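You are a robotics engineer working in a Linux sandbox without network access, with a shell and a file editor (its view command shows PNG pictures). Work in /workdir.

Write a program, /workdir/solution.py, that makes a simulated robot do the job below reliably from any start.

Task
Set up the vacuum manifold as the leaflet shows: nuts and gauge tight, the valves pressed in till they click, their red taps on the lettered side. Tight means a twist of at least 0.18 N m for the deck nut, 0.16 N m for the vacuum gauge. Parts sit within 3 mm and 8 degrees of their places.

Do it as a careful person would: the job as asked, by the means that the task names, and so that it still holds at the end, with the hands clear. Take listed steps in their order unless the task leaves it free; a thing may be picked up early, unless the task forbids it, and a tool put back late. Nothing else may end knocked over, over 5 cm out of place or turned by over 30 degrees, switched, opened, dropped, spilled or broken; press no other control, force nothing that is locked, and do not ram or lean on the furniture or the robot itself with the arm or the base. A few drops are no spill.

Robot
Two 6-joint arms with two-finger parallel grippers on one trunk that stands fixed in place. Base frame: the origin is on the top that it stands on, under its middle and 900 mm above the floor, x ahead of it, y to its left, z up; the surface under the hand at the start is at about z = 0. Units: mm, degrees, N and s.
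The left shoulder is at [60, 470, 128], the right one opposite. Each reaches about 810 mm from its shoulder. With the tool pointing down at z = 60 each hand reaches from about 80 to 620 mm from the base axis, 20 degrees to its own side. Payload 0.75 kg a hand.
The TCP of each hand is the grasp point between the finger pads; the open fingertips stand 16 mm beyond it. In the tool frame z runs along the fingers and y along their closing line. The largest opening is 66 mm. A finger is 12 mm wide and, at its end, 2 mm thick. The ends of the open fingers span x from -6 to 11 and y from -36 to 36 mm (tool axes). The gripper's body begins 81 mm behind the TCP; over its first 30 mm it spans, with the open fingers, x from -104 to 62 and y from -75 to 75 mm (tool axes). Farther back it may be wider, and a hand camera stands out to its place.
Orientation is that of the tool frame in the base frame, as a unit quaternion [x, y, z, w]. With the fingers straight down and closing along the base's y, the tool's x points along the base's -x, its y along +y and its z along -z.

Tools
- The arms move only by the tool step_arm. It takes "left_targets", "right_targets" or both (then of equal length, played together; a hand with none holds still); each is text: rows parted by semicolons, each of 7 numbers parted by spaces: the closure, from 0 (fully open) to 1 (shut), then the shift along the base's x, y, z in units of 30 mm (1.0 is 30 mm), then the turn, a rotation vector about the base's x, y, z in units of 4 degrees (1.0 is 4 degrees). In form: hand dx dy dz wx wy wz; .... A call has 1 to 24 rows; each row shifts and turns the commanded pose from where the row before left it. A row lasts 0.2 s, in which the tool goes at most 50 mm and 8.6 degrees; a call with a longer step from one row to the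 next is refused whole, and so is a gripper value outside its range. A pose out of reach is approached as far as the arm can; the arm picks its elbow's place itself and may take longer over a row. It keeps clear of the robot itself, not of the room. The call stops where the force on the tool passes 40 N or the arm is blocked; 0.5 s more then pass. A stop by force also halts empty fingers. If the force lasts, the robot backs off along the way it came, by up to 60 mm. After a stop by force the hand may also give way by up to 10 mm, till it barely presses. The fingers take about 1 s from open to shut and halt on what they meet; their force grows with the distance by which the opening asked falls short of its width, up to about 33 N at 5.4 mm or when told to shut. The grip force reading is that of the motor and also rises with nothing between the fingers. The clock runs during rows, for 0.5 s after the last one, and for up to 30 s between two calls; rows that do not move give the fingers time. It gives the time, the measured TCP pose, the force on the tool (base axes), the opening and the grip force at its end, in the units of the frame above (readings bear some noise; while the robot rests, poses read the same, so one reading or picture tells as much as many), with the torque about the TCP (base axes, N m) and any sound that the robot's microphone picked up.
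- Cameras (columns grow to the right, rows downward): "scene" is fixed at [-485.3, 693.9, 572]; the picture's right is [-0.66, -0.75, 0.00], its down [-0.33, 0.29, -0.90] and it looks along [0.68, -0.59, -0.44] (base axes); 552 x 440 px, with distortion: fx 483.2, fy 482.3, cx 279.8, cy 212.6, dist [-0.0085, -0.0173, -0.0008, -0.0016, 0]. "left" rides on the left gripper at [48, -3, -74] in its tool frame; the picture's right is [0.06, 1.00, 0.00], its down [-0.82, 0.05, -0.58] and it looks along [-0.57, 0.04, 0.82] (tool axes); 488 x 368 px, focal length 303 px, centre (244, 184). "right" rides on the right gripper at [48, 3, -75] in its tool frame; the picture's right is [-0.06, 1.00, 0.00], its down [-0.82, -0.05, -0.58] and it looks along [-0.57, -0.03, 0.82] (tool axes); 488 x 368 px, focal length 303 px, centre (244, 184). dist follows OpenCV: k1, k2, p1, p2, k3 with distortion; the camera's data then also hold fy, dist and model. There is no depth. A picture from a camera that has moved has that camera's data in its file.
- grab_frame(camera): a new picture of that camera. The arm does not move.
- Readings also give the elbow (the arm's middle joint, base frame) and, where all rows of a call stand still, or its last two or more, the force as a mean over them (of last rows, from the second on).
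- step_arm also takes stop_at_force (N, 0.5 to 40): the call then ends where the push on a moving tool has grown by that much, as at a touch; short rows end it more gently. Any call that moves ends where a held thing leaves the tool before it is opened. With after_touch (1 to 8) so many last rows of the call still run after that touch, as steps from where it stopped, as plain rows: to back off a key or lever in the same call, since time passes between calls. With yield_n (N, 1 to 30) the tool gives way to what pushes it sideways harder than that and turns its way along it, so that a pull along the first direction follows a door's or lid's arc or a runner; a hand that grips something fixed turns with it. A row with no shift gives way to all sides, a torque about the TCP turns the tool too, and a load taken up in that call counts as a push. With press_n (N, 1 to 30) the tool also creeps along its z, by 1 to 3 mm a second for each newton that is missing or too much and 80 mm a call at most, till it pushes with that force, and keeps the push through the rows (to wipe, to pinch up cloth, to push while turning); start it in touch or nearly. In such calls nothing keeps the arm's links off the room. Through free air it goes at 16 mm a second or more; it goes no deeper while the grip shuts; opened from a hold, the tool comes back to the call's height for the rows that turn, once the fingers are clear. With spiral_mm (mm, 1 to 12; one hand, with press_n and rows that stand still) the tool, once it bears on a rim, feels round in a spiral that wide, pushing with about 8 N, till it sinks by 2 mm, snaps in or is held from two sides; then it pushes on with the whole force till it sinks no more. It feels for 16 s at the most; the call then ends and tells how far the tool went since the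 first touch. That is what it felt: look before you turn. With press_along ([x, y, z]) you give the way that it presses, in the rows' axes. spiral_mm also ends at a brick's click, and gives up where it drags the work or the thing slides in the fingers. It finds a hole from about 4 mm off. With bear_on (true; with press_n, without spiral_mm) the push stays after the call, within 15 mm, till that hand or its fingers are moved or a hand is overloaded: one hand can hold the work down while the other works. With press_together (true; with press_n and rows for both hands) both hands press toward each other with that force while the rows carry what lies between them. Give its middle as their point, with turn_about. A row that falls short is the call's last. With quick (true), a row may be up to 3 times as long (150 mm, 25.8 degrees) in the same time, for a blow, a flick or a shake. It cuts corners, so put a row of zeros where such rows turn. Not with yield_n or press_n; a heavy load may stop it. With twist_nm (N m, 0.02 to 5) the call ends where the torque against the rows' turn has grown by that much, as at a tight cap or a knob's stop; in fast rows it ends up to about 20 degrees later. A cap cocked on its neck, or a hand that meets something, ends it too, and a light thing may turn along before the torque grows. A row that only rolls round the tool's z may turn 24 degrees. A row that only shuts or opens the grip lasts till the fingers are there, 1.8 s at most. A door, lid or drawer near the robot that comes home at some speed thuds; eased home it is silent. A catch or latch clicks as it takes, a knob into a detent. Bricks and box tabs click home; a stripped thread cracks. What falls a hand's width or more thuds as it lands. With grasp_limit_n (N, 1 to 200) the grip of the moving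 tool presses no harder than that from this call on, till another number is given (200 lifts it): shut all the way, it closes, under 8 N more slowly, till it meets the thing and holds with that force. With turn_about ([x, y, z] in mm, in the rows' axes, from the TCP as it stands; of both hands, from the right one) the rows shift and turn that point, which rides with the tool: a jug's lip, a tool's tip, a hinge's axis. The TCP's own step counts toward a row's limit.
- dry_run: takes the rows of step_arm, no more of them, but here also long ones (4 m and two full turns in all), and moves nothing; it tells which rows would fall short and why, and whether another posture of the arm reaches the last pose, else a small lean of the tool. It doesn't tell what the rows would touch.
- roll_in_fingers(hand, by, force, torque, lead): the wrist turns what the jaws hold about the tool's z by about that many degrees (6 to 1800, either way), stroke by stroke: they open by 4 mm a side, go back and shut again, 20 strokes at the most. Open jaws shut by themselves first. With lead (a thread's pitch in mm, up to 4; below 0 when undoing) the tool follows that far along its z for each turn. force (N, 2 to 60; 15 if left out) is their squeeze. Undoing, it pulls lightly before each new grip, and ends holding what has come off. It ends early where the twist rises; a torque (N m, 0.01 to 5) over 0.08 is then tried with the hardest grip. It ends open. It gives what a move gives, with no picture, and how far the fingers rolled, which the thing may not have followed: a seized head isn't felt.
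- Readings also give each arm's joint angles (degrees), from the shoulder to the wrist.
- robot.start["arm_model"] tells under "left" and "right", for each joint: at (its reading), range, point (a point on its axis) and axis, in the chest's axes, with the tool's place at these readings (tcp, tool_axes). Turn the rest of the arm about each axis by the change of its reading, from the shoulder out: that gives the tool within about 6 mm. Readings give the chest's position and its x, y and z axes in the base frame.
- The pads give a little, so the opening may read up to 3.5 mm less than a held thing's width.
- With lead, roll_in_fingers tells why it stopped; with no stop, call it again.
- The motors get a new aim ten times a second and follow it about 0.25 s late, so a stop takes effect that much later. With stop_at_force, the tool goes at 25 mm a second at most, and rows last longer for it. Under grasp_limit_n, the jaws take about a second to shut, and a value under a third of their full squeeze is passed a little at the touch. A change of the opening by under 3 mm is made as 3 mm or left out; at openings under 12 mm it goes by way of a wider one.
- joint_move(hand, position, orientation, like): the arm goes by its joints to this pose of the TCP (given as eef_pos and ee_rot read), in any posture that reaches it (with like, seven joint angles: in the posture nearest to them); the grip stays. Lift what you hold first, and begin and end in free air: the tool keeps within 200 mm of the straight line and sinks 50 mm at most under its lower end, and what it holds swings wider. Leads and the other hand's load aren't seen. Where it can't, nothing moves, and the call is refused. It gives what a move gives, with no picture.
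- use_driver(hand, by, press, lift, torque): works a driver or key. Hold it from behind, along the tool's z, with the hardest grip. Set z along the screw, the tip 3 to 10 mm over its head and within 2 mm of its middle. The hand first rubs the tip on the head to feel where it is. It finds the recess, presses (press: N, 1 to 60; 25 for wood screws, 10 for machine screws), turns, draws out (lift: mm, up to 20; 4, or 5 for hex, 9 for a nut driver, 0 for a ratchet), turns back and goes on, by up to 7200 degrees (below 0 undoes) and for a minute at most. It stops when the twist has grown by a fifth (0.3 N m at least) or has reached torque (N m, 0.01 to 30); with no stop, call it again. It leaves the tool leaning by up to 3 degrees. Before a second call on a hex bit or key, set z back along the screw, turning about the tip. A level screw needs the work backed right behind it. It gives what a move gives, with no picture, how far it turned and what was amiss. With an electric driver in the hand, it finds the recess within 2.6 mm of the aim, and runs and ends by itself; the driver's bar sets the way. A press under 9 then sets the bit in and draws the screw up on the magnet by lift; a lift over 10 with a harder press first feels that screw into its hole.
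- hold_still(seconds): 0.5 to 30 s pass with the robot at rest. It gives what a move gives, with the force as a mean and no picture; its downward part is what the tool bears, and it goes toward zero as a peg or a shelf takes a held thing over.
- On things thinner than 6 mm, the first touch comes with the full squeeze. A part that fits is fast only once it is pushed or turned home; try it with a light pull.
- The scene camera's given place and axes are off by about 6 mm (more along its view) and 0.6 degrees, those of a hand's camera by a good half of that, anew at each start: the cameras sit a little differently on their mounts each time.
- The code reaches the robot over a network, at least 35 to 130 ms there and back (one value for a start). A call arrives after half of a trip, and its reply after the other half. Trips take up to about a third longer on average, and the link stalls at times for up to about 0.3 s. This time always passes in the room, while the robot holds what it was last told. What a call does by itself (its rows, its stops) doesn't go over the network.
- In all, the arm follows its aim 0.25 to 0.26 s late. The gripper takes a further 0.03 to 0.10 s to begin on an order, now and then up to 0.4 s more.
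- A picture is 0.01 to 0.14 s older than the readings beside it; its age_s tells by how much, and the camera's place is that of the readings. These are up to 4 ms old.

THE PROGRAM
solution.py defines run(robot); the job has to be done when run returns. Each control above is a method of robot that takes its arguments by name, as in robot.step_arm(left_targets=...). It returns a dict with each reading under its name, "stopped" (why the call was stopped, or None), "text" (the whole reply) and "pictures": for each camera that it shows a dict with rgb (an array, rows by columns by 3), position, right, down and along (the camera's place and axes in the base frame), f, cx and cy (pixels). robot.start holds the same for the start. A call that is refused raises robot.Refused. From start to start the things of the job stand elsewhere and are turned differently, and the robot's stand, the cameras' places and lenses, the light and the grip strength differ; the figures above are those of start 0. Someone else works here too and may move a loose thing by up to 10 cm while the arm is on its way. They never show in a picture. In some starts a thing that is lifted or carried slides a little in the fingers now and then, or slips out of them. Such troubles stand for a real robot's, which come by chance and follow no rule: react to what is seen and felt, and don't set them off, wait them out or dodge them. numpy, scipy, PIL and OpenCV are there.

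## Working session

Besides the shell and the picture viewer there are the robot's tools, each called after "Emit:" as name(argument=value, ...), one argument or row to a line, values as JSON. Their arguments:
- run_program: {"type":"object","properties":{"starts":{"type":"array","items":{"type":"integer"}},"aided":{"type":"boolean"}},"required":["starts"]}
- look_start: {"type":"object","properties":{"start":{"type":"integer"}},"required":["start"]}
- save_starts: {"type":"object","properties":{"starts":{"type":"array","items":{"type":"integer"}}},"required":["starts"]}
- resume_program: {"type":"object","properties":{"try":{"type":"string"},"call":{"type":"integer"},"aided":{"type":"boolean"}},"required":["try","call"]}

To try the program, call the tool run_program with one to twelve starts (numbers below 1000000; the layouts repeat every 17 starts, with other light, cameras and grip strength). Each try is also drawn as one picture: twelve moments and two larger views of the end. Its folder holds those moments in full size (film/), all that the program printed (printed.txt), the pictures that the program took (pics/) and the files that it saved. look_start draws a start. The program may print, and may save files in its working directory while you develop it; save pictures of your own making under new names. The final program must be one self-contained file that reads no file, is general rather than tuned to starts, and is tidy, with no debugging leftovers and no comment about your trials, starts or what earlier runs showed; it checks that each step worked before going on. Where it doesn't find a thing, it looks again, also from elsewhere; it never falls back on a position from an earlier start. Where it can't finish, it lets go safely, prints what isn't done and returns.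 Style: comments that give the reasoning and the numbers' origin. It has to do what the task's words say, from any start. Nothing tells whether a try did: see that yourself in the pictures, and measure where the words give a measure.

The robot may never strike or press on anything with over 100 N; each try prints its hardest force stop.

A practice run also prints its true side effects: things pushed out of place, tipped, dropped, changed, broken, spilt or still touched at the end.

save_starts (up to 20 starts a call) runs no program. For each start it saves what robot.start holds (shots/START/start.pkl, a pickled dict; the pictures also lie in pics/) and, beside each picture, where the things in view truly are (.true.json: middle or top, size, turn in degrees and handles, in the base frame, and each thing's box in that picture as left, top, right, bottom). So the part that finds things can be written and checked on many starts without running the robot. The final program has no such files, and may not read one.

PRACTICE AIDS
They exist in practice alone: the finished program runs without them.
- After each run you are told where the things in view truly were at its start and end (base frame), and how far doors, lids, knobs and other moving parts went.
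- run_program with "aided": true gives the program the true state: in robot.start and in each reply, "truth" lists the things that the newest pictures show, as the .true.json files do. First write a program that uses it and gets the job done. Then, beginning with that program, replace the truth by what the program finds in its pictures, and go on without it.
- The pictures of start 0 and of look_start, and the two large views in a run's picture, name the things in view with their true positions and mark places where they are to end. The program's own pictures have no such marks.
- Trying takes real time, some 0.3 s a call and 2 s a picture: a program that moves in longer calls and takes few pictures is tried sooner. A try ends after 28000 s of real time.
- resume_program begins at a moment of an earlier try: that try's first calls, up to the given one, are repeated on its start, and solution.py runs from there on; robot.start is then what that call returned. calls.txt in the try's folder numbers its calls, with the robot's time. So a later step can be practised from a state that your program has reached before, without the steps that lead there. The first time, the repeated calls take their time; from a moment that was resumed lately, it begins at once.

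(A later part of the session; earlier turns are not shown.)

```bash
cd /workdir; cat src/f_bench.py
```

```text
# ---------------------------------------------------------------------------- finding things

BENCH_LOW, BENCH_HIGH = np.array([10, -440]), np.array([540, 610])     # where the hands can work
ON_BENCH = spread((25, 25, .2), (.1, .1, 8))       # just found: only the bench's plane is certain
NUDGED = spread((2, 2, .1), (.03, .03, .7))        # what a touch does to a loose thing
IN_RACK = spread(.4, (1.5, 1.5, 3))
LET_GO = spread((.7, .7, 3), (3, 3, 5))            # in its seat, but perhaps not right home
TUMBLED = spread((15, 15, 8), 6)                   # dropped, and leaning on something
# Each arm's views (x, y, z, yaw) of its half of the bench; they overlap and differ in direction.
VIEWS = {"left": ((250, 330, 230, -90), (260, 380, 220, 0), (320, 440, 220, 90), (330, 300, 240, 90),
                  (140, 140, 210, 0), (260, 200, 240, -90), (330, 200, 240, -140)),
         "right": ((250, -160, 260, 90), (250, -260, 260, 90), (250, -350, 260, 90),
                   (330, -240, 200, 0), (260, -260, 200, 170), (330, -230, 200, -70),
                   (200, -120, 200, 20))}
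PARKED = {"left": (300, 380, 220, 0), "right": (300, -380, 220, 30)}

# How a part is gripped: the height of the finger tips on it, the opening beforehand, what the
# opening then reads, where the camera may look (in the part's axes), how the tool may lean, and
# how far from the middle it may be.
Hold = namedtuple("Hold", "z opening width yaws leans shifts", defaults=[(0,), (0,)])
ROUND = tuple(range(-180, 180, 15))
STAND_OFF = at(15, 0, -80)                    # from this far back the camera sees the part whole


def grip_pose(hold, yaw, lean, shift=0):
    """The tool in the part's frame.  The tips end 17 mm beyond the TCP, 2.4 mm off its axis."""
    return pointing(shift, 0, hold.z, yaw, lean) @ at(-2.4, 0, -17)


class Bench:
    """The things of the job, and the ways to find them."""

    def __init__(self, robot):
        self.robot, self.world = robot, World()
        world = self.world
        self.base = Node(world, "manifold base", base_shape())
        self.deck = Node(world, "deck", deck_shape(), Hold(2.5, 66, 57.6, (0, 180), (0,), (0, -20, 20, -40, 40)))
        # The trough is held by its middle wall; leaning, the camera sees past the fingers.
        self.trough = Node(world, "waste trough", trough_shape(), Hold(27, 36, 11, (-90, 90), (20,)))
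        self.gauge = Node(world, "gauge", gauge_shape(), Hold(14, 66, 42, ROUND, (0, 20)))
        self.rack = Node(world, "valve rack", rack_shape(45))
        self.funnel_rack = Node(world, "funnel rack", rack_shape(22.3), Hold(4, 62, 44, (0, 180)))
        self.nuts = [Node(world, f"nut {k + 1}", nut_shape(), Hold(3, 46, 24.8, ROUND)) for k in range(2)]
        self.valves, self.columns, self.funnels = (
            [Node(world, f"{name} {k + 1}", shape, hold) for k in range(4)] for name, shape, hold in (
                ("valve", valve_shape(), Hold(24, 32, 13, (90,))),
                ("column", column_shape(), Hold(19, 32, 13, ROUND)),
                ("funnel", funnel_shape(), Hold(33, 40, 21.2, ROUND, (15, 25)))))
        for k, x in enumerate(RACK_HOLES):
            for part, rack, hole in ((self.valves[k], self.rack, at(x, -22.5, 8.2, -90)),
                                     (self.columns[k], self.rack, at(x, 22.5, 8.2)),
                                     (self.funnels[k], self.funnel_rack, at(x, 0, 5))):
                part.put(rack, hole, IN_RACK).seats[rack] = hole
        self.homes, self.failed_grips = {}, Counter()
        self.left, self.right = Arm(robot, world, "left"), Arm(robot, world, "right")

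    def other(self, arm):
        return self.right if arm is self.left else self.left

    def park(self, arm):
        if np.hypot(*(arm.pose()[:2, 3] - PARKED[arm.side][:2])) > 20:
            arm.travel(pointing(*PARKED[arm.side]), self.safe_height(arm))

    def look(self, arm, wanted=None, ignored=None):
        """Take a picture and learn from it; returns it with the stacks that fitted."""
        picture = arm.photo()
        return picture, self.world.update(picture, arm.camera, wanted, ignored)

    def turns_of(self, thing):
        """The turns that a search has to try, given the thing's symmetry."""
        if thing.hold and thing.hold.yaws is ROUND:
            return [0]
        if thing in (self.base, self.rack) and not thing.known:
            return np.arange(-180, 180, 2.5)
        return yaw_of(thing.pose()) + np.arange(-90, 90, 2.5)

    def find(self, thing, arm, picture):
        """Search a picture for a thing, and keep the place that fits best."""
        world, camera, last = self.world, arm.camera.pose(), thing.pose()
        before, turns = world.save(), self.turns_of(thing)
        places = [(None, on_bench(last), ON_BENCH)]
        if not thing.known:
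            places += [(support, seat, LET_GO) for support, seat in thing.seats.items()]
            places += [(None, at(z=z) @ on_bench(last), TUMBLED) for z in np.arange(15, last[2, 3], 20)[:3]]
        stack = thing.put(None, np.eye(4), ON_BENCH).stack()
        middle = camera[:2, 3] + 200 * camera[:2, 2]
        low, high = np.maximum(middle - 280, BENCH_LOW), np.minimum(middle + 280, BENCH_HIGH)
        for place in picture.scan(camera, [(part.shape, part.pose()) for part in stack
                                           if part.pose()[2, 3] < STUD_TOP], low, high, turns):
            places.append((None, place, ON_BENCH))
            if thing is self.base:            # its body looks the same from both ends
                places.append((None, place @ at(2 * BODY_X, yaw=180), ON_BENCH))
        unplaced, best, best_score = world.save(), None, 0
        for place in places:
            thing.put(*place)
            shown, met = sum((world.match(picture, arm.camera, stack, .6, 1) or {}).values(), np.zeros(2))
            origin = thing.pose()[None, :3, 3]
            free = thing.parent or self.clearance(origin * (1, 1, 0) + UP, stack, []) > 0 or origin[0, 2] > 8
            if free and met > 35 and met - .5 * shown > best_score:
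                best, best_score = world.save(), met - .5 * shown
            world.restore(unplaced)
        world.restore(best or before)
        return best is not None

    def search(self, arm, things, views):
        """Look from view to view until these things are found; returns those that are not."""
        arm.set_opening(FULL_OPENING)
        for view in views:
            arm.travel(pointing(*view), max(view[2], self.safe_height(arm)))
            picture, _ = self.look(arm)
            things = [thing for thing in things if not self.find(thing, arm, picture)]
            if not things:
                break
        return things

    def views_of(self, arm, place):
        """Views from several sides that have this place on the bench in their middle."""
        outward = place - arm.links.shoulder
        yaws = np.arctan2(outward[1], outward[0]) / DEG + np.array([0, 70, -70, 140, -140])
        back = max(110, np.hypot(*outward[:2]) - 480)
        views = [(*apply(at(*place[:2], 0, yaw), (-back, 0, 190)), yaw) for yaw in yaws]
        return [view for view in views if arm.posture_for(pointing(*view)) is not None
                and self.clearance(apply(pointing(*view), hand_points(FULL_OPENING)), []) > 15]

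    def in_place(self, arm, thing):
        """Whether a loose thing still stands where it was; if not, it is found again."""
        thing.loosen(NUDGED)
        was = thing.pose()
        picture, fitted = self.look(arm, thing)
        if thing in fitted:
            return np.linalg.norm(gap(was, thing.pose())[:3]) < 15
        if arm.held or not self.find(thing, arm, picture):       # what it holds blocks the view
            self.relocate(thing, arm)
        return False

    def relocate(self, thing, first):
        """Search round a thing's last place and then all over, with either hand that is empty."""
        for arm in first, self.other(first):
            if not arm.held:
                self.park(self.other(arm))
                if not self.search(arm, [thing], self.views_of(arm, thing.pose()[:3, 3]) + list(VIEWS[arm.side])):
                    return self.park(self.other(first))
        raise Trouble(f"cannot find the {thing.name}")

    def safe_height(self, arm):
        """A height of the TCP at which the fingers and their load pass 30 mm over all parts."""
        load = arm.held.stack() if arm.held else []
        tops = [part.pose()[2, 3] + part.shape.corners()[1, 2] for part in self.world.parts()
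                if not part.root().parent]
        hang = [arm.pose()[2, 3] - part.pose()[2, 3] for part in load]
        return max(tops + [STUD_TOP]) + max(hang + [20]) + 30

    def clearance(self, points, ignored, fixtures=FIXTURES):
        """How far these points stay from all that stands on the bench."""
        return distance(points, fixtures + [(part.pose(), part.shape.corners()) for part in self.world.parts()
                                            if part not in ignored and not part.root().parent])

    def best_grip(self, arm, part, pose, ignored):
        """The grip on a part at this pose that is in reach and leaves most room: merit, grip."""
        best, hold, hand = (-np.inf, None), part.hold, hand_points(part.hold.opening)
        for shift, lean, yaw in product(hold.shifts, hold.leans, hold.yaws):
            tool = pose @ grip_pose(hold, yaw, lean, shift)
            # Beyond 20 mm more room is of no use; then a central, upright, unwound grip is better.
            room = min(self.clearance(apply(tool, hand), ignored), distance(apply(tool @ STAND_OFF, hand), FIXTURES), 20)
            merit = room - lean / 5 - abs(shift) / 2 - 3 * self.failed_grips[part, (yaw, lean, shift)]
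            if merit > best[0]:
                angles = arm.posture_for(tool @ STAND_OFF)
                if angles is not None and arm.posture_for(at(z=45) @ tool) is not None:
                    best = max(best, (merit - abs(angles[5]) / 50, (yaw, lean, shift)), key=lambda b: b[0])
        return best
```

```bash
cd /workdir; cat src/a_geometry.py src/b_shapes.py src/c_vision.py
```

```text
"""Sets up the vacuum manifold: trough, deck, nuts, gauge, valves, columns, funnels.

The arms' readings are off by centimetres while the fits leave about a millimetre.  So the parts
are modelled by their edges, and every hand picture refines, in one Kalman filter, where the parts
are, how they sit in the fingers and what the errors of the arms and cameras are.
Units: mm, degrees (radians inside twists), N.  Poses are 4 x 4 matrices.
"""
from collections import Counter, namedtuple
from contextlib import suppress
from functools import partial
from itertools import product

import cv2
import numpy as np
from scipy.spatial.transform import Rotation

UP = np.array([0.0, 0.0, 1.0])
DEG = np.pi / 180


class Trouble(Exception):
    """A step that could not be done."""


# ---------------------------------------------------------------------------- geometry

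def frame(rotation=None, origin=(0, 0, 0)):
    pose = np.eye(4)
    pose[:3, 3] = origin
    if rotation is not None:
        pose[:3, :3] = rotation
    return pose


def rotation_of(vector):
    return cv2.Rodrigues(np.array(vector, float))[0]


def vector_of(rotation):
    return Rotation.from_matrix(rotation).as_rotvec()


def at(x=0.0, y=0.0, z=0.0, yaw=0.0):
    return frame(rotation_of(UP * yaw * DEG), (x, y, z))


def inv(pose):
    return frame(pose[:3, :3].T, -pose[:3, :3].T @ pose[:3, 3])


def exp(twist):
    return frame(rotation_of(twist[3:]), twist[:3])


def apply(pose, points):
    return np.asarray(points, float) @ pose[:3, :3].T + pose[:3, 3]


def gap(start, end):
    """The shift and the turn, in world axes, that lead from one pose to another."""
    return np.r_[end[:3, 3] - start[:3, 3], vector_of(end[:3, :3] @ start[:3, :3].T)]


def adjoint(pose):
    """Turns a small motion in a frame's own axes into one about the world's origin."""
    rotation = pose[:3, :3]
    out = np.zeros((6, 6))
    out[:3, :3] = out[3:, 3:] = rotation
    out[:3, 3:] = np.cross(pose[:3, 3], rotation.T).T
    return out


def yaw_of(pose):
    return np.arctan2(pose[1, 0], pose[0, 0]) / DEG


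def tilt_of(pose):
    return np.arccos(np.clip(abs(pose[2, 2]), 0, 1)) / DEG


def on_bench(pose):
    """The upright pose on the bench right under this one."""
    return at(*pose[:2, 3], 0, yaw_of(pose))


def wrap(angle, period=360):
    return (angle + period / 2) % period - period / 2


def spread(shift, turn):
    """Standard deviations of a twist, from mm and degrees (one value or one per axis)."""
    return np.r_[np.broadcast_to(shift, 3), np.broadcast_to(turn, 3) * DEG]


def pointing(x, y, z, yaw=0.0, lean=0.0):
    """A tool pose with the fingers down; the camera looks towards yaw, and lean tips them so."""
    return at(x, y, z, yaw) @ frame(rotation_of([0, (180 - lean) * DEG, 0]))


# ---------------------------------------------------------------------------- the parts' edges

# How the colour changes across an edge: the weights of red, green and blue that are larger on
# the inner side.  ANY takes either sign; NONE marks an edge that does not show.
ANY, LIGHT, DARK, BLUE, WARM, RED, GREEN, NONE = range(8)
TINT = np.array([[1 / 3] * 3, [1 / 3] * 3, [-1 / 3] * 3, [-.6, 0, .6], [.6, 0, -.6],
                 [.6, -.6, 0], [-.4, .8, -.4], [0, 0, 0]], np.float32)


class Shape:
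    """Points on a part's edges, and boxes and drums for what it hides.

    A row holds the point, the edge's direction, the normals of its two faces, the outward
    direction, the colour change as an outline and as a fold, and the edge's number.
    """

    def __init__(self):
        self.rows = np.zeros((0, 18))
        self.tubes, self.boxes, self.drums = [], [], []

    def add(self, points, along, face1, face2, outward, rim, fold):
        vectors = [np.broadcast_to(v, points.shape) for v in (along, face1, face2, outward)]
        marks = np.tile([rim, fold, len(self.rows)], (len(points), 1))
        self.rows = np.vstack([self.rows, np.hstack([points, *vectors, marks])])

    def line(self, start, end, face1, face2, rim=ANY, fold=ANY, step=2.0):
        start, end = np.array(start, float), np.array(end, float)
        length = np.linalg.norm(end - start)
        count = max(2, round(length / step))
        points = start + (np.arange(count)[:, None] + .5) / count * (end - start)
        self.add(points, (end - start) / length, face1, face2, np.add(face1, face2), rim, fold)

    def box(self, low, high, rim=ANY, fold=ANY, solid=True, upright=True, foot=True, step=2.0):
        corners, axes = np.array([low, high], float), np.eye(3)
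        for axis in range(3 if upright else 2):
            i, j = [k for k in range(3) if k != axis]
            for side_i in (0, 1):
                for side_j in (0, 1) if foot or axis == 2 else (1,):
                    ends = corners.copy()
                    ends[:, i], ends[:, j] = corners[side_i, i], corners[side_j, j]
                    self.line(*ends, axes[i] * (2 * side_i - 1), axes[j] * (2 * side_j - 1),
                              rim, fold, step)
        if solid:
            self.boxes.append(corners)

    def hollow(self, x, half_length, half_width, z):
        """The upper edge of a rectangular recess."""
        for side in (-1, 1):
            dx, dy = side * half_length, side * half_width
            self.line((x - half_length, dy, z), (x + half_length, dy, z), UP, (0, -side, 0))
            self.line((x + dx, -half_width, z), (x + dx, half_width, z), UP, (-side, 0, 0))

    def ring(self, radius, z, rim=ANY, fold=ANY, face=1, x=0.0):
        """The upper (face 1) or lower (face -1) rim of a cylinder, or a flat circle (face 0)."""
        angle = np.linspace(0, 2 * np.pi, int(np.clip(6 * radius, 16, 90)), endpoint=False)
        out = np.c_[np.cos(angle), np.sin(angle), 0 * angle]
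        faces = (UP * face, out, out + UP * face, rim, fold) if face else (UP, UP, out, rim, rim)
        self.add((x, 0, z) + radius * out, np.cross(UP, out), *faces)

    def tube(self, radius, low, high, kind=ANY, x=0.0):
        self.tubes.append((x, radius, low, high, kind))
        self.drums.append((x, radius, low, high))

    def edges(self, eye):
        """All rows, with the outlines of the cylinders as they show from this place."""
        rows = [self.rows]
        for number, (x, radius, low, high, kind) in enumerate(self.tubes):
            toward = np.r_[eye[0] - x, eye[1], 0]
            distance = max(np.linalg.norm(toward), radius * 1.01)
            toward /= distance
            for side in (-1, 1):
                out = rotation_of(UP * side * np.arccos(radius / distance)) @ toward
                heights = np.arange(low + .6, high, 1.2)
                block = np.tile(np.r_[(x, 0, 0) + radius * out, UP, toward, -toward, out,
                                      kind, kind, -1 - number], (len(heights), 1))
                block[:, 2] = heights
                rows.append(block)
        return np.vstack(rows)

    def corners(self):
        """The corners of a box round it."""
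        low, high = self.rows[:, :3].min(0) * (1, 1, 0), self.rows[:, :3].max(0)
        return np.array([low, high])

    def hides(self, points, eye):
        """Which points lie behind the solids; these are shrunk so as to spare their own edges."""
        ray = eye - points
        ray[np.abs(ray) < 1e-6] = 1e-6
        hidden = np.zeros(len(points), bool)
        for low, high in self.boxes:
            a, b = (low + .3 - points) / ray, (high - .3 - points) / ray
            enter, leave = np.minimum(a, b).max(1), np.maximum(a, b).min(1)
            hidden |= (leave > np.maximum(enter, 0)) & (enter < 1)
        for x, radius, low, high in self.drums:
            offset = points[:, :2] - (x, 0)
            square, mixed = (ray[:, :2] ** 2).sum(1), (offset * ray[:, :2]).sum(1)
            root = mixed ** 2 - square * ((offset ** 2).sum(1) - (radius - .3) ** 2)
            half = np.sqrt(np.maximum(root, 0))
            a, b = (low + .3 - points[:, 2]) / ray[:, 2], (high - .3 - points[:, 2]) / ray[:, 2]
            enter = np.maximum((-mixed - half) / square, np.minimum(a, b))
            leave = np.minimum((-mixed + half) / square, np.maximum(a, b))
            hidden |= (root > 0) & (leave > np.maximum(enter, 0)) & (enter < 1)
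        return hidden


# The parts' sizes were measured in pictures.  Each origin is under the part's middle.
# The base's x runs towards the gauge post; its lettered side, opposite the barb, faces -y.
BODY_X, BODY_TOP, STUD_TOP = -30.0, 60.0, 84.0
POST_X, POST_TOP, BRASS_TOP = 142.6, 50.0, 61.0
STUDS = (-105.0, 105.0)                       # along the deck, from its middle
PORTS = (-60.0, -20.0, 20.0, 60.0)
RACK_HOLES = (-67.5, -22.5, 22.5, 67.5)
DECK_TOP, TROUGH_TOP, NUT_TOP, GAUGE_TOP = 12.0, 43.0, 15.0, 35.0
VALVE_TOP, COLUMN_TOP, FUNNEL_TOP = 41.0, 36.0, 58.0


def base_shape():
    shape = Shape()
    top = BODY_TOP - .4                       # what shows as the edge is the middle of a chamfer
    shape.box((-164.7, -49.5, 0), (164.7, 49.5, 9.5), upright=False, foot=False)
    shape.box((BODY_X - 119.9, -28.8, 9.5), (BODY_X + 119.9, 28.8, top), solid=False)
    shape.hollow(BODY_X, 90.2, 24.2, top)
    for low, high in (((-120, -29), (120, -24.2)), ((-120, 24.2), (120, 29)),
                      ((-120, -29), (-90.2, 29)), ((90.2, -29), (120, 29))):
        shape.boxes.append(np.array([(*low, 0), (*high, top)]) + (BODY_X, 0, 0))
    for stud in STUDS:
        shape.tube(2.9, top, STUD_TOP - .5, x=BODY_X + stud)
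        shape.ring(2.9, STUD_TOP - .5, fold=NONE, x=BODY_X + stud)
        shape.ring(2.9, top, face=-1, x=BODY_X + stud)
    shape.tube(3, POST_TOP, BRASS_TOP, WARM, POST_X)
    shape.ring(3, BRASS_TOP, WARM, NONE, x=POST_X)
    shape.ring(3, POST_TOP, WARM, face=-1, x=POST_X)
    for k in range(6):
        first, face, corner, next_face = (at(yaw=60 * k + 30 * i)[:3, 0] for i in (1, 2, 3, 4))
        first, corner = 12 * first + (POST_X, 0, 0), 12 * corner + (POST_X, 0, 0)
        shape.line(first + UP * POST_TOP, corner + UP * POST_TOP, UP, face)
        shape.line(corner + UP * 10, corner + UP * POST_TOP, face, next_face)
    shape.drums.append((POST_X, 10.4, 0, POST_TOP))
    return shape


def deck_shape():
    shape = Shape()
    top = DECK_TOP - .2
    shape.box((-120, -29, 0), (120, 29, top), BLUE)
    for port in PORTS:
        shape.ring(8.55, top, WARM, face=0, x=port)       # white is warmer than the deck's blue
        shape.ring(3.2, top, DARK, face=0, x=port)
    for stud in STUDS:
        shape.ring(3.4, top, DARK, face=0, x=stud)
    return shape


def trough_shape():
    shape = Shape()
    top = TROUGH_TOP - .2
    shape.box((-87.8, -22.1, 2), (87.8, 22.1, top), WARM, upright=False)
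    shape.hollow(0, 85.4, 19.7, top)
    for side in (-1, 1):
        shape.line((5.9 * side, -19.7, top), (5.9 * side, 19.7, top), UP, (side, 0, 0))
    return shape


def rack_shape(half_width):
    shape = Shape()
    shape.box((-89.7, -half_width, 0), (89.7, half_width, 18), foot=False)
    return shape


def nut_shape():
    shape = Shape()
    shape.ring(13, NUT_TOP - .1, DARK)
    shape.ring(3.2, NUT_TOP, DARK, face=0)
    shape.ring(13, 2.2, DARK, face=-1)
    shape.tube(13, 2.2, NUT_TOP, DARK)
    return shape


def gauge_shape():
    shape = Shape()
    shape.ring(1.5, GAUGE_TOP, DARK, face=0)
    shape.ring(19.6, GAUGE_TOP, face=0)
    shape.ring(20.85, GAUGE_TOP - .1, fold=NONE)
    shape.ring(22, 33.55, rim=NONE)
    shape.ring(22, 17.9, face=-1)
    shape.tube(22, 17.9, 33.55)
    shape.tube(7.3, 0, 17.9, WARM)
    shape.ring(7.3, 0, WARM, face=-1)
    return shape


def valve_shape():
    """The tap is on its -y side."""
    shape = Shape()
    shape.ring(6.85, VALVE_TOP, face=0)
    shape.ring(4.8, VALVE_TOP, face=0)
    shape.ring(3.1, VALVE_TOP - 1.65, DARK, face=0)
    shape.tube(6.85, 10, VALVE_TOP - 1.65)
    shape.box((-8.8, -12.65, 17.2), (8.8, -10, 19.8), RED, NONE, step=1)
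    return shape


def column_shape():
    shape = Shape()
    shape.ring(7.5, COLUMN_TOP, BLUE)
    shape.ring(5.8, COLUMN_TOP, DARK, face=0)
    shape.ring(4.3, COLUMN_TOP - 1.5, DARK, face=0)
    shape.tube(6.3, 10, COLUMN_TOP - 3)
    shape.ring(6.3, 10, face=-1)
    shape.drums.append((0, 7.5, COLUMN_TOP - 3, COLUMN_TOP - 1.5))
    return shape


def funnel_shape():
    shape = Shape()
    shape.ring(11.55, FUNNEL_TOP)
    shape.ring(9.65, FUNNEL_TOP, face=0)
    shape.ring(11.55, 53, GREEN, GREEN, face=-1)
    shape.tube(11.55, 25, 53)
    shape.drums += [(0, 11.55, 53, FUNNEL_TOP - 1.5), (0, 9, 20, 25)]
    return shape


def finger_outline(opening, side):
    """A finger's outline as its camera sees it, in the tool frame, from the base of its far edge
    round the tip to its knuckle; fitted to pictures at several openings."""
    corners = np.array([(-25.4, 6.3, -45), (-2.56, -.1, 17), (7.3, .1, 17.5), (7.3, 1, 17.5),
                        (14.8, 17.5, -20), (17.4, 23.2, -33), (17.4, 120, -33)])
    return (corners + (0, opening / 2, 0)) * (1, side, 1)


def finger_shape(opening):
    shape = Shape()
    for side in (-1, 1):
        outline = finger_outline(opening, side)
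        for k, out in ((0, -side), (1, -side), (3, side)):
            along = outline[k + 1] - outline[k]
            shape.add(np.linspace(outline[k], outline[k + 1], 32)[1:-1], along / np.linalg.norm(along),
                      -UP, -UP, (0, out, 0), DARK, DARK)
    return shape


# ---------------------------------------------------------------------------- pictures

class Picture:
    """A hand camera's picture, white-balanced, with the searches for edges in it."""

    def __init__(self, data):
        rgb = data["rgb"].astype(np.float32)
        sample = rgb[::4, ::4].reshape(-1, 3)
        light = sample.mean(1)
        grey = (light >= np.median(light)) & (np.ptp(sample, axis=1) < .4 * light + 1)
        # Most of what is bright is the grey bench or white paper: scale that to a neutral 150.
        white = np.median(sample[grey] if grey.sum() > 50 else sample, 0) + 1
        self.rgb = cv2.GaussianBlur(rgb * (150 / white).astype(np.float32), (0, 0), .6)
        self.focal = data["f"]
        self.centre = np.array([data["cx"], data["cy"]]) - .5      # in pixel indices
        self.size = np.array(rgb.shape[1::-1])
        self.fingers = np.zeros(rgb.shape[:2], np.uint8)
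        self.slopes = [cv2.Sobel(self.rgb, -1, *order, scale=.25) @ TINT.T for order in ((1, 0), (0, 1))]

    def project(self, points):
        return points[..., :2] / np.maximum(points[..., 2:], 1) * self.focal + self.centre

    def mask_fingers(self, tool_in_camera, opening):
        for side in (-1, 1):
            outline = self.project(apply(tool_in_camera, finger_outline(opening, side)))
            below = outline[1] + 3 * (outline[0] - outline[1])
            polygon = np.vstack([below, outline, (outline[-1, 0], below[1])])
            cv2.fillPoly(self.fingers, [polygon.round().astype(np.int32)], 1)
        self.fingers = cv2.dilate(self.fingers, np.ones((7, 7)))

    def shows(self, pixels):
        inside = ((pixels > 3) & (pixels < self.size - 4)).all(-1)
        u, v = np.moveaxis(np.clip(pixels.round().astype(int), 0, self.size - 1), -1, 0)
        return inside & (self.fingers[v, u] == 0)

    def normals(self, pose, points, along, outward):
        """The pixels of edge points and the edges' outward normals there."""
        pixels = self.project(apply(pose, points))
        along, outward = (self.project(apply(pose, points + .05 * v)) - pixels
                          for v in (along, outward))
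        normal = along[:, ::-1] * (1, -1) / (np.linalg.norm(along, axis=1)[:, None] + 1e-9)
        return pixels, normal * np.where((normal * outward).sum(1) < 0, -1, 1)[:, None]

    def visible(self, shape, pose, screens=()):
        """A shape's edge points that show, about 2.5 px apart: points, pixels, normals, kinds.

        The poses are in the camera's frame; screens are other shapes with theirs.
        """
        eye = inv(pose)[:3, 3]
        rows = shape.edges(eye)
        sight = eye - rows[:, :3]
        sight /= np.linalg.norm(sight, axis=1)[:, None]
        facing = np.array([(rows[:, k:k + 3] * sight).sum(1) for k in (6, 9)])
        rows[:, 15] = np.where(facing.min(0) > 0, rows[:, 16], rows[:, 15])
        seen = apply(pose, rows[:, :3])
        rows = rows[(facing.max(0) > .03) & (rows[:, 15] != NONE) & (seen[:, 2] > 20)
                    & self.shows(self.project(seen))]
        for other, other_pose in [(shape, pose), *screens]:
            if len(rows):
                back = inv(other_pose)
                rows = rows[~other.hides(apply(back @ pose, rows[:, :3]), back[:3, 3])]
        pixels, normal = self.normals(pose, rows[:, :3], rows[:, 3:6], rows[:, 12:15])
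        keep = np.unique(np.c_[pixels // 2.5, rows[:, 17]], axis=0, return_index=True)[1]
        return rows[keep, :3], pixels[keep], normal[keep], rows[keep, 15].astype(int)

    def search(self, pixels, normal, kind, reach):
        """The three strongest edges of the right kind along each normal: offsets, strengths."""
        steps = np.arange(-reach - 1, reach + 1.01, .5)
        profile = 0
        for aside in (-1, 0, 1):
            line = (pixels + aside * normal[:, ::-1] * (1, -1))[:, None]
            line = (line + steps[:, None] * normal[:, None]).astype(np.float32)
            profile += cv2.remap(self.rgb, line, None, cv2.INTER_CUBIC,
                                 borderMode=cv2.BORDER_REPLICATE) / 3
        value = np.einsum("ndc,nc->nd", profile, TINT[kind])
        slope = value[:, :-2] - value[:, 2:]
        slope = np.where(kind[:, None] == ANY, np.abs(slope), slope)
        before, here, after = slope[:, :-2], slope[:, 1:-1], slope[:, 2:]
        peak = np.where((here >= before) & (here > after) & (here > 2.5), here, 0)  # over the grain
        offset = steps[2:-2] + .25 * (before - after) / np.minimum(before - 2 * here + after, -1e-6)
        best = np.argsort(-peak, 1)[:, :3]
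        strength = np.take_along_axis(peak, best, 1)
        strength[strength < .25 * strength[:, :1]] = 0
        return np.where(strength > 0, np.take_along_axis(offset, best, 1), 99), strength

    def rate(self, pixels, normal, kind):
        """The edge scores of points; the pixels may hold many tries of them, one in each row."""
        u, v = np.moveaxis(np.clip(pixels.round().astype(int), 0, self.size - 1), -1, 0)
        (du, dv), (nx, ny) = (slope[v, u, kind] for slope in self.slopes), normal.T.astype(np.float32)
        return edge_score(du * nx + dv * ny, du * ny - dv * nx, kind) * (self.fingers[v, u] == 0)

    def scan(self, camera, parts, low, high, yaws, count=4):
        """The likeliest places of a thing that stands on the bench between two corners (x, y).

        Seen from above, the plane of a level edge shifts just as the thing does.  So the picture
        is redrawn on each such plane and the edges are slid over it, turn by turn.
        """
        cell, margin = 2.0, 90
        rows = np.vstack([np.c_[apply(pose, shape.rows[:, :3]), shape.rows[:, 12:15] @ pose[:3, :3].T,
                                shape.rows[:, 15]][shape.rows[:, [8, 11]].max(1) > .9]
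                          for shape, pose in parts])
        rows = rows[rows[:, 6] != NONE]
        for shape, pose in parts:
            rows = rows[~shape.hides(apply(inv(pose), rows[:, :3]), 1e5 * UP)]
        rows = rows[::1 + len(rows) // 200]
        xs, ys = (np.arange(a - margin * cell, b + margin * cell, cell) for a, b in zip(low, high))
        grid = np.stack(np.meshgrid(xs, ys, [0.0], indexing="ij"), -1)[:, :, 0]
        nx, ny = len(xs) - 2 * margin, len(ys) - 2 * margin
        planes, maps = {}, {}

        def response(z, kind, direction):
            if z not in planes:
                pixels = self.project(apply(inv(camera), grid + UP * z))
                flat = cv2.remap(cv2.GaussianBlur(self.rgb, (0, 0), .7), pixels.astype(np.float32),
                                 None, cv2.INTER_LINEAR)
                planes[z] = ([cv2.Sobel(flat, -1, *order, scale=.25) for order in ((0, 1), (1, 0))],
                             cv2.erode(self.shows(pixels).astype(np.uint8), np.ones((3, 3))))
            if (z, kind, direction) not in maps:
                (dx, dy), shown = planes[z]
                dx, dy = dx @ TINT[kind], dy @ TINT[kind]
                c, s = np.cos(direction * np.pi / 12), np.sin(direction * np.pi / 12)
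                value = edge_score(dx * c + dy * s, dx * s - dy * c, kind).astype(np.float32)
                # A point that shows no edge counts against the place; a hidden one is neutral.
                maps[z, kind, direction] = (cv2.dilate(value, np.ones((3, 3))) - .3) * shown
            return maps[z, kind, direction]

        best, best_yaw = np.full((nx, ny), -1e9, np.float32), np.zeros((nx, ny))
        for yaw in yaws:
            turn = at(yaw=yaw)
            cells = (apply(turn, rows[:, :3])[:, :2] / cell).round().astype(int) + margin
            out = apply(turn, rows[:, 3:6])
            directions = (np.arctan2(out[:, 1], out[:, 0]) * 12 / np.pi).round().astype(int) % 24
            score = np.zeros((nx, ny), np.float32)
            for (i, j), direction, row in zip(cells, directions, rows):
                score += response(round(row[2]), int(row[6]), direction)[i:i + nx, j:j + ny]
            score = cv2.blur(score, (3, 3))
            best_yaw[score > best] = yaw
            best = np.maximum(best, score)
        places = []
        for _ in range(count):
            i, j = np.unravel_index(best.argmax(), best.shape)
            if best[i, j] > .25 * len(rows):
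                places.append(at(xs[i + margin], ys[j + margin], 0, best_yaw[i, j]))
            best[max(i - 6, 0):i + 7, max(j - 6, 0):j + 7] = -1e9
        return places


def edge_score(across, along, kind):
    """Near 1 where the colour changes clearly, straight across the edge and in the right sense."""
    across = np.where(kind == ANY, np.abs(across), np.maximum(-across, 0))
    return across ** 2 / (across ** 2 + 8 * along ** 2 + 25)
```

```bash
cd /workdir; cat src/d_world.py
```

```text
# ---------------------------------------------------------------------------- the estimate

class Node:
    """A frame that hangs on another, or on the bench.  Its small errors are six of the states."""

    def __init__(self, world, name="", shape=None, hold=None):
        self.world, self.name, self.shape, self.hold = world, name, shape, hold
        self.parent, self.local, self.known = None, np.eye(4), False
        self.seats, self.source = {}, None    # its places on other parts; where it was picked up
        self.slot = world.new_states(6)
        world.nodes.append(self)

    def pose(self):
        return self.parent.pose() @ self.local if self.parent else self.local

    def jacobian(self):
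        """How the states move this frame in the world."""
        matrix = self.parent.jacobian() if self.parent else np.zeros((6, len(self.world.cov)))
        matrix[:, self.slot] += adjoint(self.pose())
        return matrix

    def nudge(self, change):
        self.local = self.local @ exp(change[self.slot])

    def root(self):
        """The lowest part of the stack that this one belongs to."""
        return self.parent.root() if self.parent and self.parent.shape else self

    def stack(self):
        return [part for part in self.world.parts() if part.root() is self]

    def put(self, parent, local, sigma):
        """Start afresh from this pose."""
        self.parent, self.local, self.known = parent, local, True
        self.world.cov[self.slot] = self.world.cov[:, self.slot] = 0
        self.loosen(sigma)
        return self

    def loosen(self, sigma, about=np.eye(4)):
        """Allow for a motion of this size in the axes of a frame, which is given in this one."""
        motion = adjoint(about) * sigma
        self.world.cov[self.slot, self.slot] += motion @ motion.T

    def hand_to(self, parent, sigma):
        """Hang on another frame from now on, without moving."""
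        pose, motion = self.pose(), self.jacobian()
        if parent:
            motion -= parent.jacobian()
        change = np.eye(len(self.world.cov))
        change[self.slot] = adjoint(inv(pose)) @ motion
        self.world.cov = change @ self.world.cov @ change.T
        self.parent, self.local = parent, inv(parent.pose()) @ pose if parent else pose
        self.loosen(sigma)

    def lose(self):
        """Its place is unknown from now on; the last pose stays as a hint for the search."""
        self.parent, self.local, self.known = None, self.pose(), False


class World:
    """The poses of all frames with their joint covariance: an iterated Kalman filter."""

    # However many points a part shows, its model is only so exact.
    MODEL_ERROR = spread(.15, .1)

    def __init__(self):
        self.nodes, self.cov = [], np.zeros((0, 0))

    def new_states(self, count):
        self.cov = np.pad(self.cov, (0, count))
        return slice(len(self.cov) - count, len(self.cov))

    def save(self):
        return self.cov.copy(), [dict(vars(node)) for node in self.nodes]

    def restore(self, saved):
        self.cov = saved[0].copy()
        for node, values in zip(self.nodes, saved[1]):
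            vars(node).update(values)

    def parts(self):
        return [node for node in self.nodes if node.shape and node.root().known]

    def sightings(self, picture, camera, parts):
        """For each of these parts that should show: points, pixels, normals, kinds."""
        back = inv(camera.pose())
        poses = {part: back @ part.pose() for part in self.parts()}
        found = {}
        for part in parts:
            screens = [(other.shape, pose) for other, pose in poses.items() if other is not part]
            sighting = picture.visible(part.shape, poses[part], screens)
            if len(sighting[0]) >= 6:
                found[part] = sighting
        return found

    @staticmethod
    def gradients(picture, pose, points, normal):
        """How far the pixels go along their normals when the part moves in its own axes."""
        seen = apply(pose, points)
        slope = np.c_[normal, -(normal * seen[:, :2]).sum(1) / seen[:, 2]]
        slope = slope * picture.focal / seen[:, 2:] @ pose[:3, :3]
        return np.c_[slope, np.cross(points, slope)]

    @staticmethod
    def relative(part, camera):
        """How the states move a part against the camera, in the part's axes."""
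        return adjoint(inv(part.pose())) @ (part.jacobian() - camera.jacobian())

    def nudge(self, change):
        for node in self.nodes:
            node.nudge(change)

    def fit(self, picture, camera, sight, reaches, guess=0):
        """Move the states so that the edges which sight() lists lie on those of the picture.

        It begins at a guess of that move, and searches the edges within each reach (px) in turn.
        """
        size = len(self.cov)
        total, gain = np.zeros(size) + guess, self.cov
        self.nudge(total)
        for reach in reaches:
            matches = {}
            for part, (points, pixels, normal, kind) in sight().items():
                offset, strength = picture.search(pixels, normal, kind, reach)
                matches[part] = (points, normal, offset + (pixels * normal).sum(1)[:, None],
                                 np.minimum(strength / 10, 1), self.relative(part, camera))
            # The width of the robust weights shrinks from the search's reach to an edge's noise.
            for width in np.geomspace(reach, max(.6, reach / 6), 4):
                back = inv(camera.pose())
                information, pull = np.zeros((size, size)), np.zeros(size)
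                for part, (points, normal, target, trust, motion) in matches.items():
                    pose = back @ part.pose()
                    miss = target - (picture.project(apply(pose, points)) * normal).sum(1)[:, None]
                    weight = trust / (1 + (miss / width) ** 2) ** 2
                    pick = np.arange(len(points)), weight.argmax(1)
                    rows = self.gradients(picture, pose, points, normal)
                    weighted = rows.T * weight[pick] / (1.5 * width) ** 2
                    capped = np.linalg.solve(np.eye(6) + weighted @ rows * self.MODEL_ERROR ** 2,
                                             weighted)
                    information += motion.T @ (capped @ rows) @ motion
                    pull += motion.T @ (capped @ miss[pick])
                gain = np.linalg.solve(np.eye(size) + self.cov @ information, self.cov)
                change = gain @ (pull + information @ total) - total
                total += change
                self.nudge(change)
        self.cov = (gain + gain.T) / 2

    def guesses(self, picture, camera, sightings, count):
        """Moves of the states that lay a stack on the picture's edges, the best first.

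        The three ways in which its place in the picture is least certain are tried on a grid.
        """
        body = next(iter(sightings))
        pose, motion = inv(camera.pose()) @ body.pose(), self.relative(body, camera)
        points = np.vstack([apply(inv(body.pose()) @ part.pose(), seen[0]) for part, seen in sightings.items()])
        pixels, normal, kind = (np.concatenate([seen[k] for seen in sightings.values()]) for k in (1, 2, 3))
        every = slice(None, None, 1 + len(points) // 120)
        points, pixels, normal, kind = points[every], pixels[every], normal[every], kind[every]
        own = np.linalg.cholesky(motion @ self.cov @ motion.T + np.diag(spread(.01, .01) ** 2))
        flow = np.stack([self.gradients(picture, pose, points, np.tile(axis, (len(points), 1)))
                         for axis in np.eye(2)], 1).reshape(-1, 6) @ own
        _, sizes, ways = np.linalg.svd(flow / len(points) ** .5, full_matrices=False)
        spans = np.minimum(3 * sizes[:3], 60)
        step = max(1.5, (np.prod(2 * spans + 2) / 15000) ** (1 / 3))
        grid = np.stack(np.meshgrid(*(np.arange(-(span // step), span // step + 1) * step for span in spans)), -1)
        grid = grid.reshape(-1, 3)
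        grid = grid[np.square(grid / sizes[:3]).sum(1) < 10]
        tries = grid / sizes[:3] @ ways[:3]
        score = picture.rate(pixels + (tries @ flow.T).reshape(len(tries), -1, 2), normal, kind).sum(1)
        score *= np.exp(-.03 * np.square(tries).sum(1))
        for _ in range(count):
            best = score.argmax()
            if score[best] > 0:
                yield self.cov @ motion.T @ np.linalg.solve(own.T, tries[best])
            score[np.linalg.norm(grid - grid[best], axis=1) < 5] = 0

    def doubt(self, picture, camera, sightings):
        """How uncertain it is, in px, where these edges lie."""
        variance = []
        for part, (points, _, normal, _) in sightings.items():
            pose = inv(camera.pose()) @ part.pose()
            rows = self.gradients(picture, pose, points, normal) @ self.relative(part, camera)
            variance.extend(((rows @ self.cov) * rows).sum(1))
        return np.sqrt(np.percentile(variance, 85))

    def widen(self, part, camera):
        """Take the part's place against the camera as three times less certain."""
        motion = self.relative(part, camera)
        shared = self.cov @ motion.T
        self.cov = self.cov + 8 * shared @ np.linalg.solve(motion @ shared + np.eye(6) * 1e-9, shared.T)

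    def match(self, picture, camera, stack, enough=.53, rounds=2):
        """Fit a stack of parts, after sliding it to where it matches best.

        Short of a good fit, a second round searches more widely and has to do clearly better.
        Returns each part's counts of points; if none fits, nothing is learnt and None is returned.
        """
        sight = partial(self.sightings, picture, camera, stack)
        seen = sight()
        if not seen:
            return None
        start, best = self.save(), (enough, None, self.save())
        for handicap in (0, .07)[:rounds]:
            if best[0] > .68:
                break
            self.restore(start)
            if handicap:
                self.widen(stack[0], camera)
            saved = self.save()
            # A long reach copes with a wrong turn or distance, a short one with edges close together.
            searches = [(12, 7, 4, 3, 2)] * int(handicap > 0 or self.doubt(picture, camera, seen) > 15)
            for guess, reaches in product(list(self.guesses(picture, camera, seen, 2)),
                                          searches + [(4, 3, 2), (2, 2, 2)]):
                self.restore(saved)
                self.fit(picture, camera, sight, reaches, guess)
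                score, counts = self.agreement(picture, camera, stack)
                if score - handicap > best[0]:
                    best = (score - handicap, counts, self.save())
                if best[0] > .72:
                    break
        self.restore(best[2])
        return best[1]

    def agreement(self, picture, camera, stack):
        """A score from 0 to 1, and for each part how many points should show and lie on an edge.

        A long part fits along its sides even in the wrong place.  So the score is the share of
        the evidence that the picture bears out, as a geometric mean over the six ways to move.
        """
        counts, evidence, root = {}, np.zeros((2, 6, 6)), stack[0].root().pose()
        for part, (points, pixels, normal, kind) in self.sightings(picture, camera, stack).items():
            offset = picture.search(pixels, normal, kind, 3)[0]
            offset = np.take_along_axis(offset, np.abs(offset).argmin(1)[:, None], 1)
            met = (np.abs(offset[:, 0]) < .9) & (picture.rate(pixels + offset * normal, normal, kind) > .2)
            counts[part] = np.array([len(pixels), met.sum()])
            rows = self.gradients(picture, inv(camera.pose()) @ root, apply(inv(root) @ part.pose(), points), normal)
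            evidence += [rows.T @ rows, rows.T * np.maximum(met, .01) @ rows]
        whole, borne = np.linalg.det(evidence + np.eye(6) * 1e-3)
        return (borne / whole) ** (1 / 6) * bool(counts), counts

    def update(self, picture, camera, wanted=None, ignored=None):
        """Learn from a picture, stack by stack; returns the lowest parts of those that fit."""
        stacks = {}
        parts = [part for part in self.parts() if part is not ignored]
        for part, seen in self.sightings(picture, camera, parts).items():
            stacks.setdefault(part.root(), {})[part] = seen
        sizes = {root: sum(len(seen[0]) for seen in stack.values()) for root, stack in stacks.items()}
        fitted = []
        for root in sorted(stacks, key=sizes.get, reverse=True):
            doubt = self.doubt(picture, camera, stacks[root])
            seen = apply(inv(camera.pose()) @ root.pose(), root.shape.rows[:, :3])
            share = picture.shows(picture.project(seen)).mean()
            # A glimpse of a thing can fit in a wrong place, so it only counts where well foreseen.
            if sizes[root] >= 30 and (root is wanted or doubt < (20 if share > .6 else 8)):
                if self.match(picture, camera, list(stacks[root]), rounds=1 + (root is wanted)):
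                    fitted.append(root)
        return fitted
```

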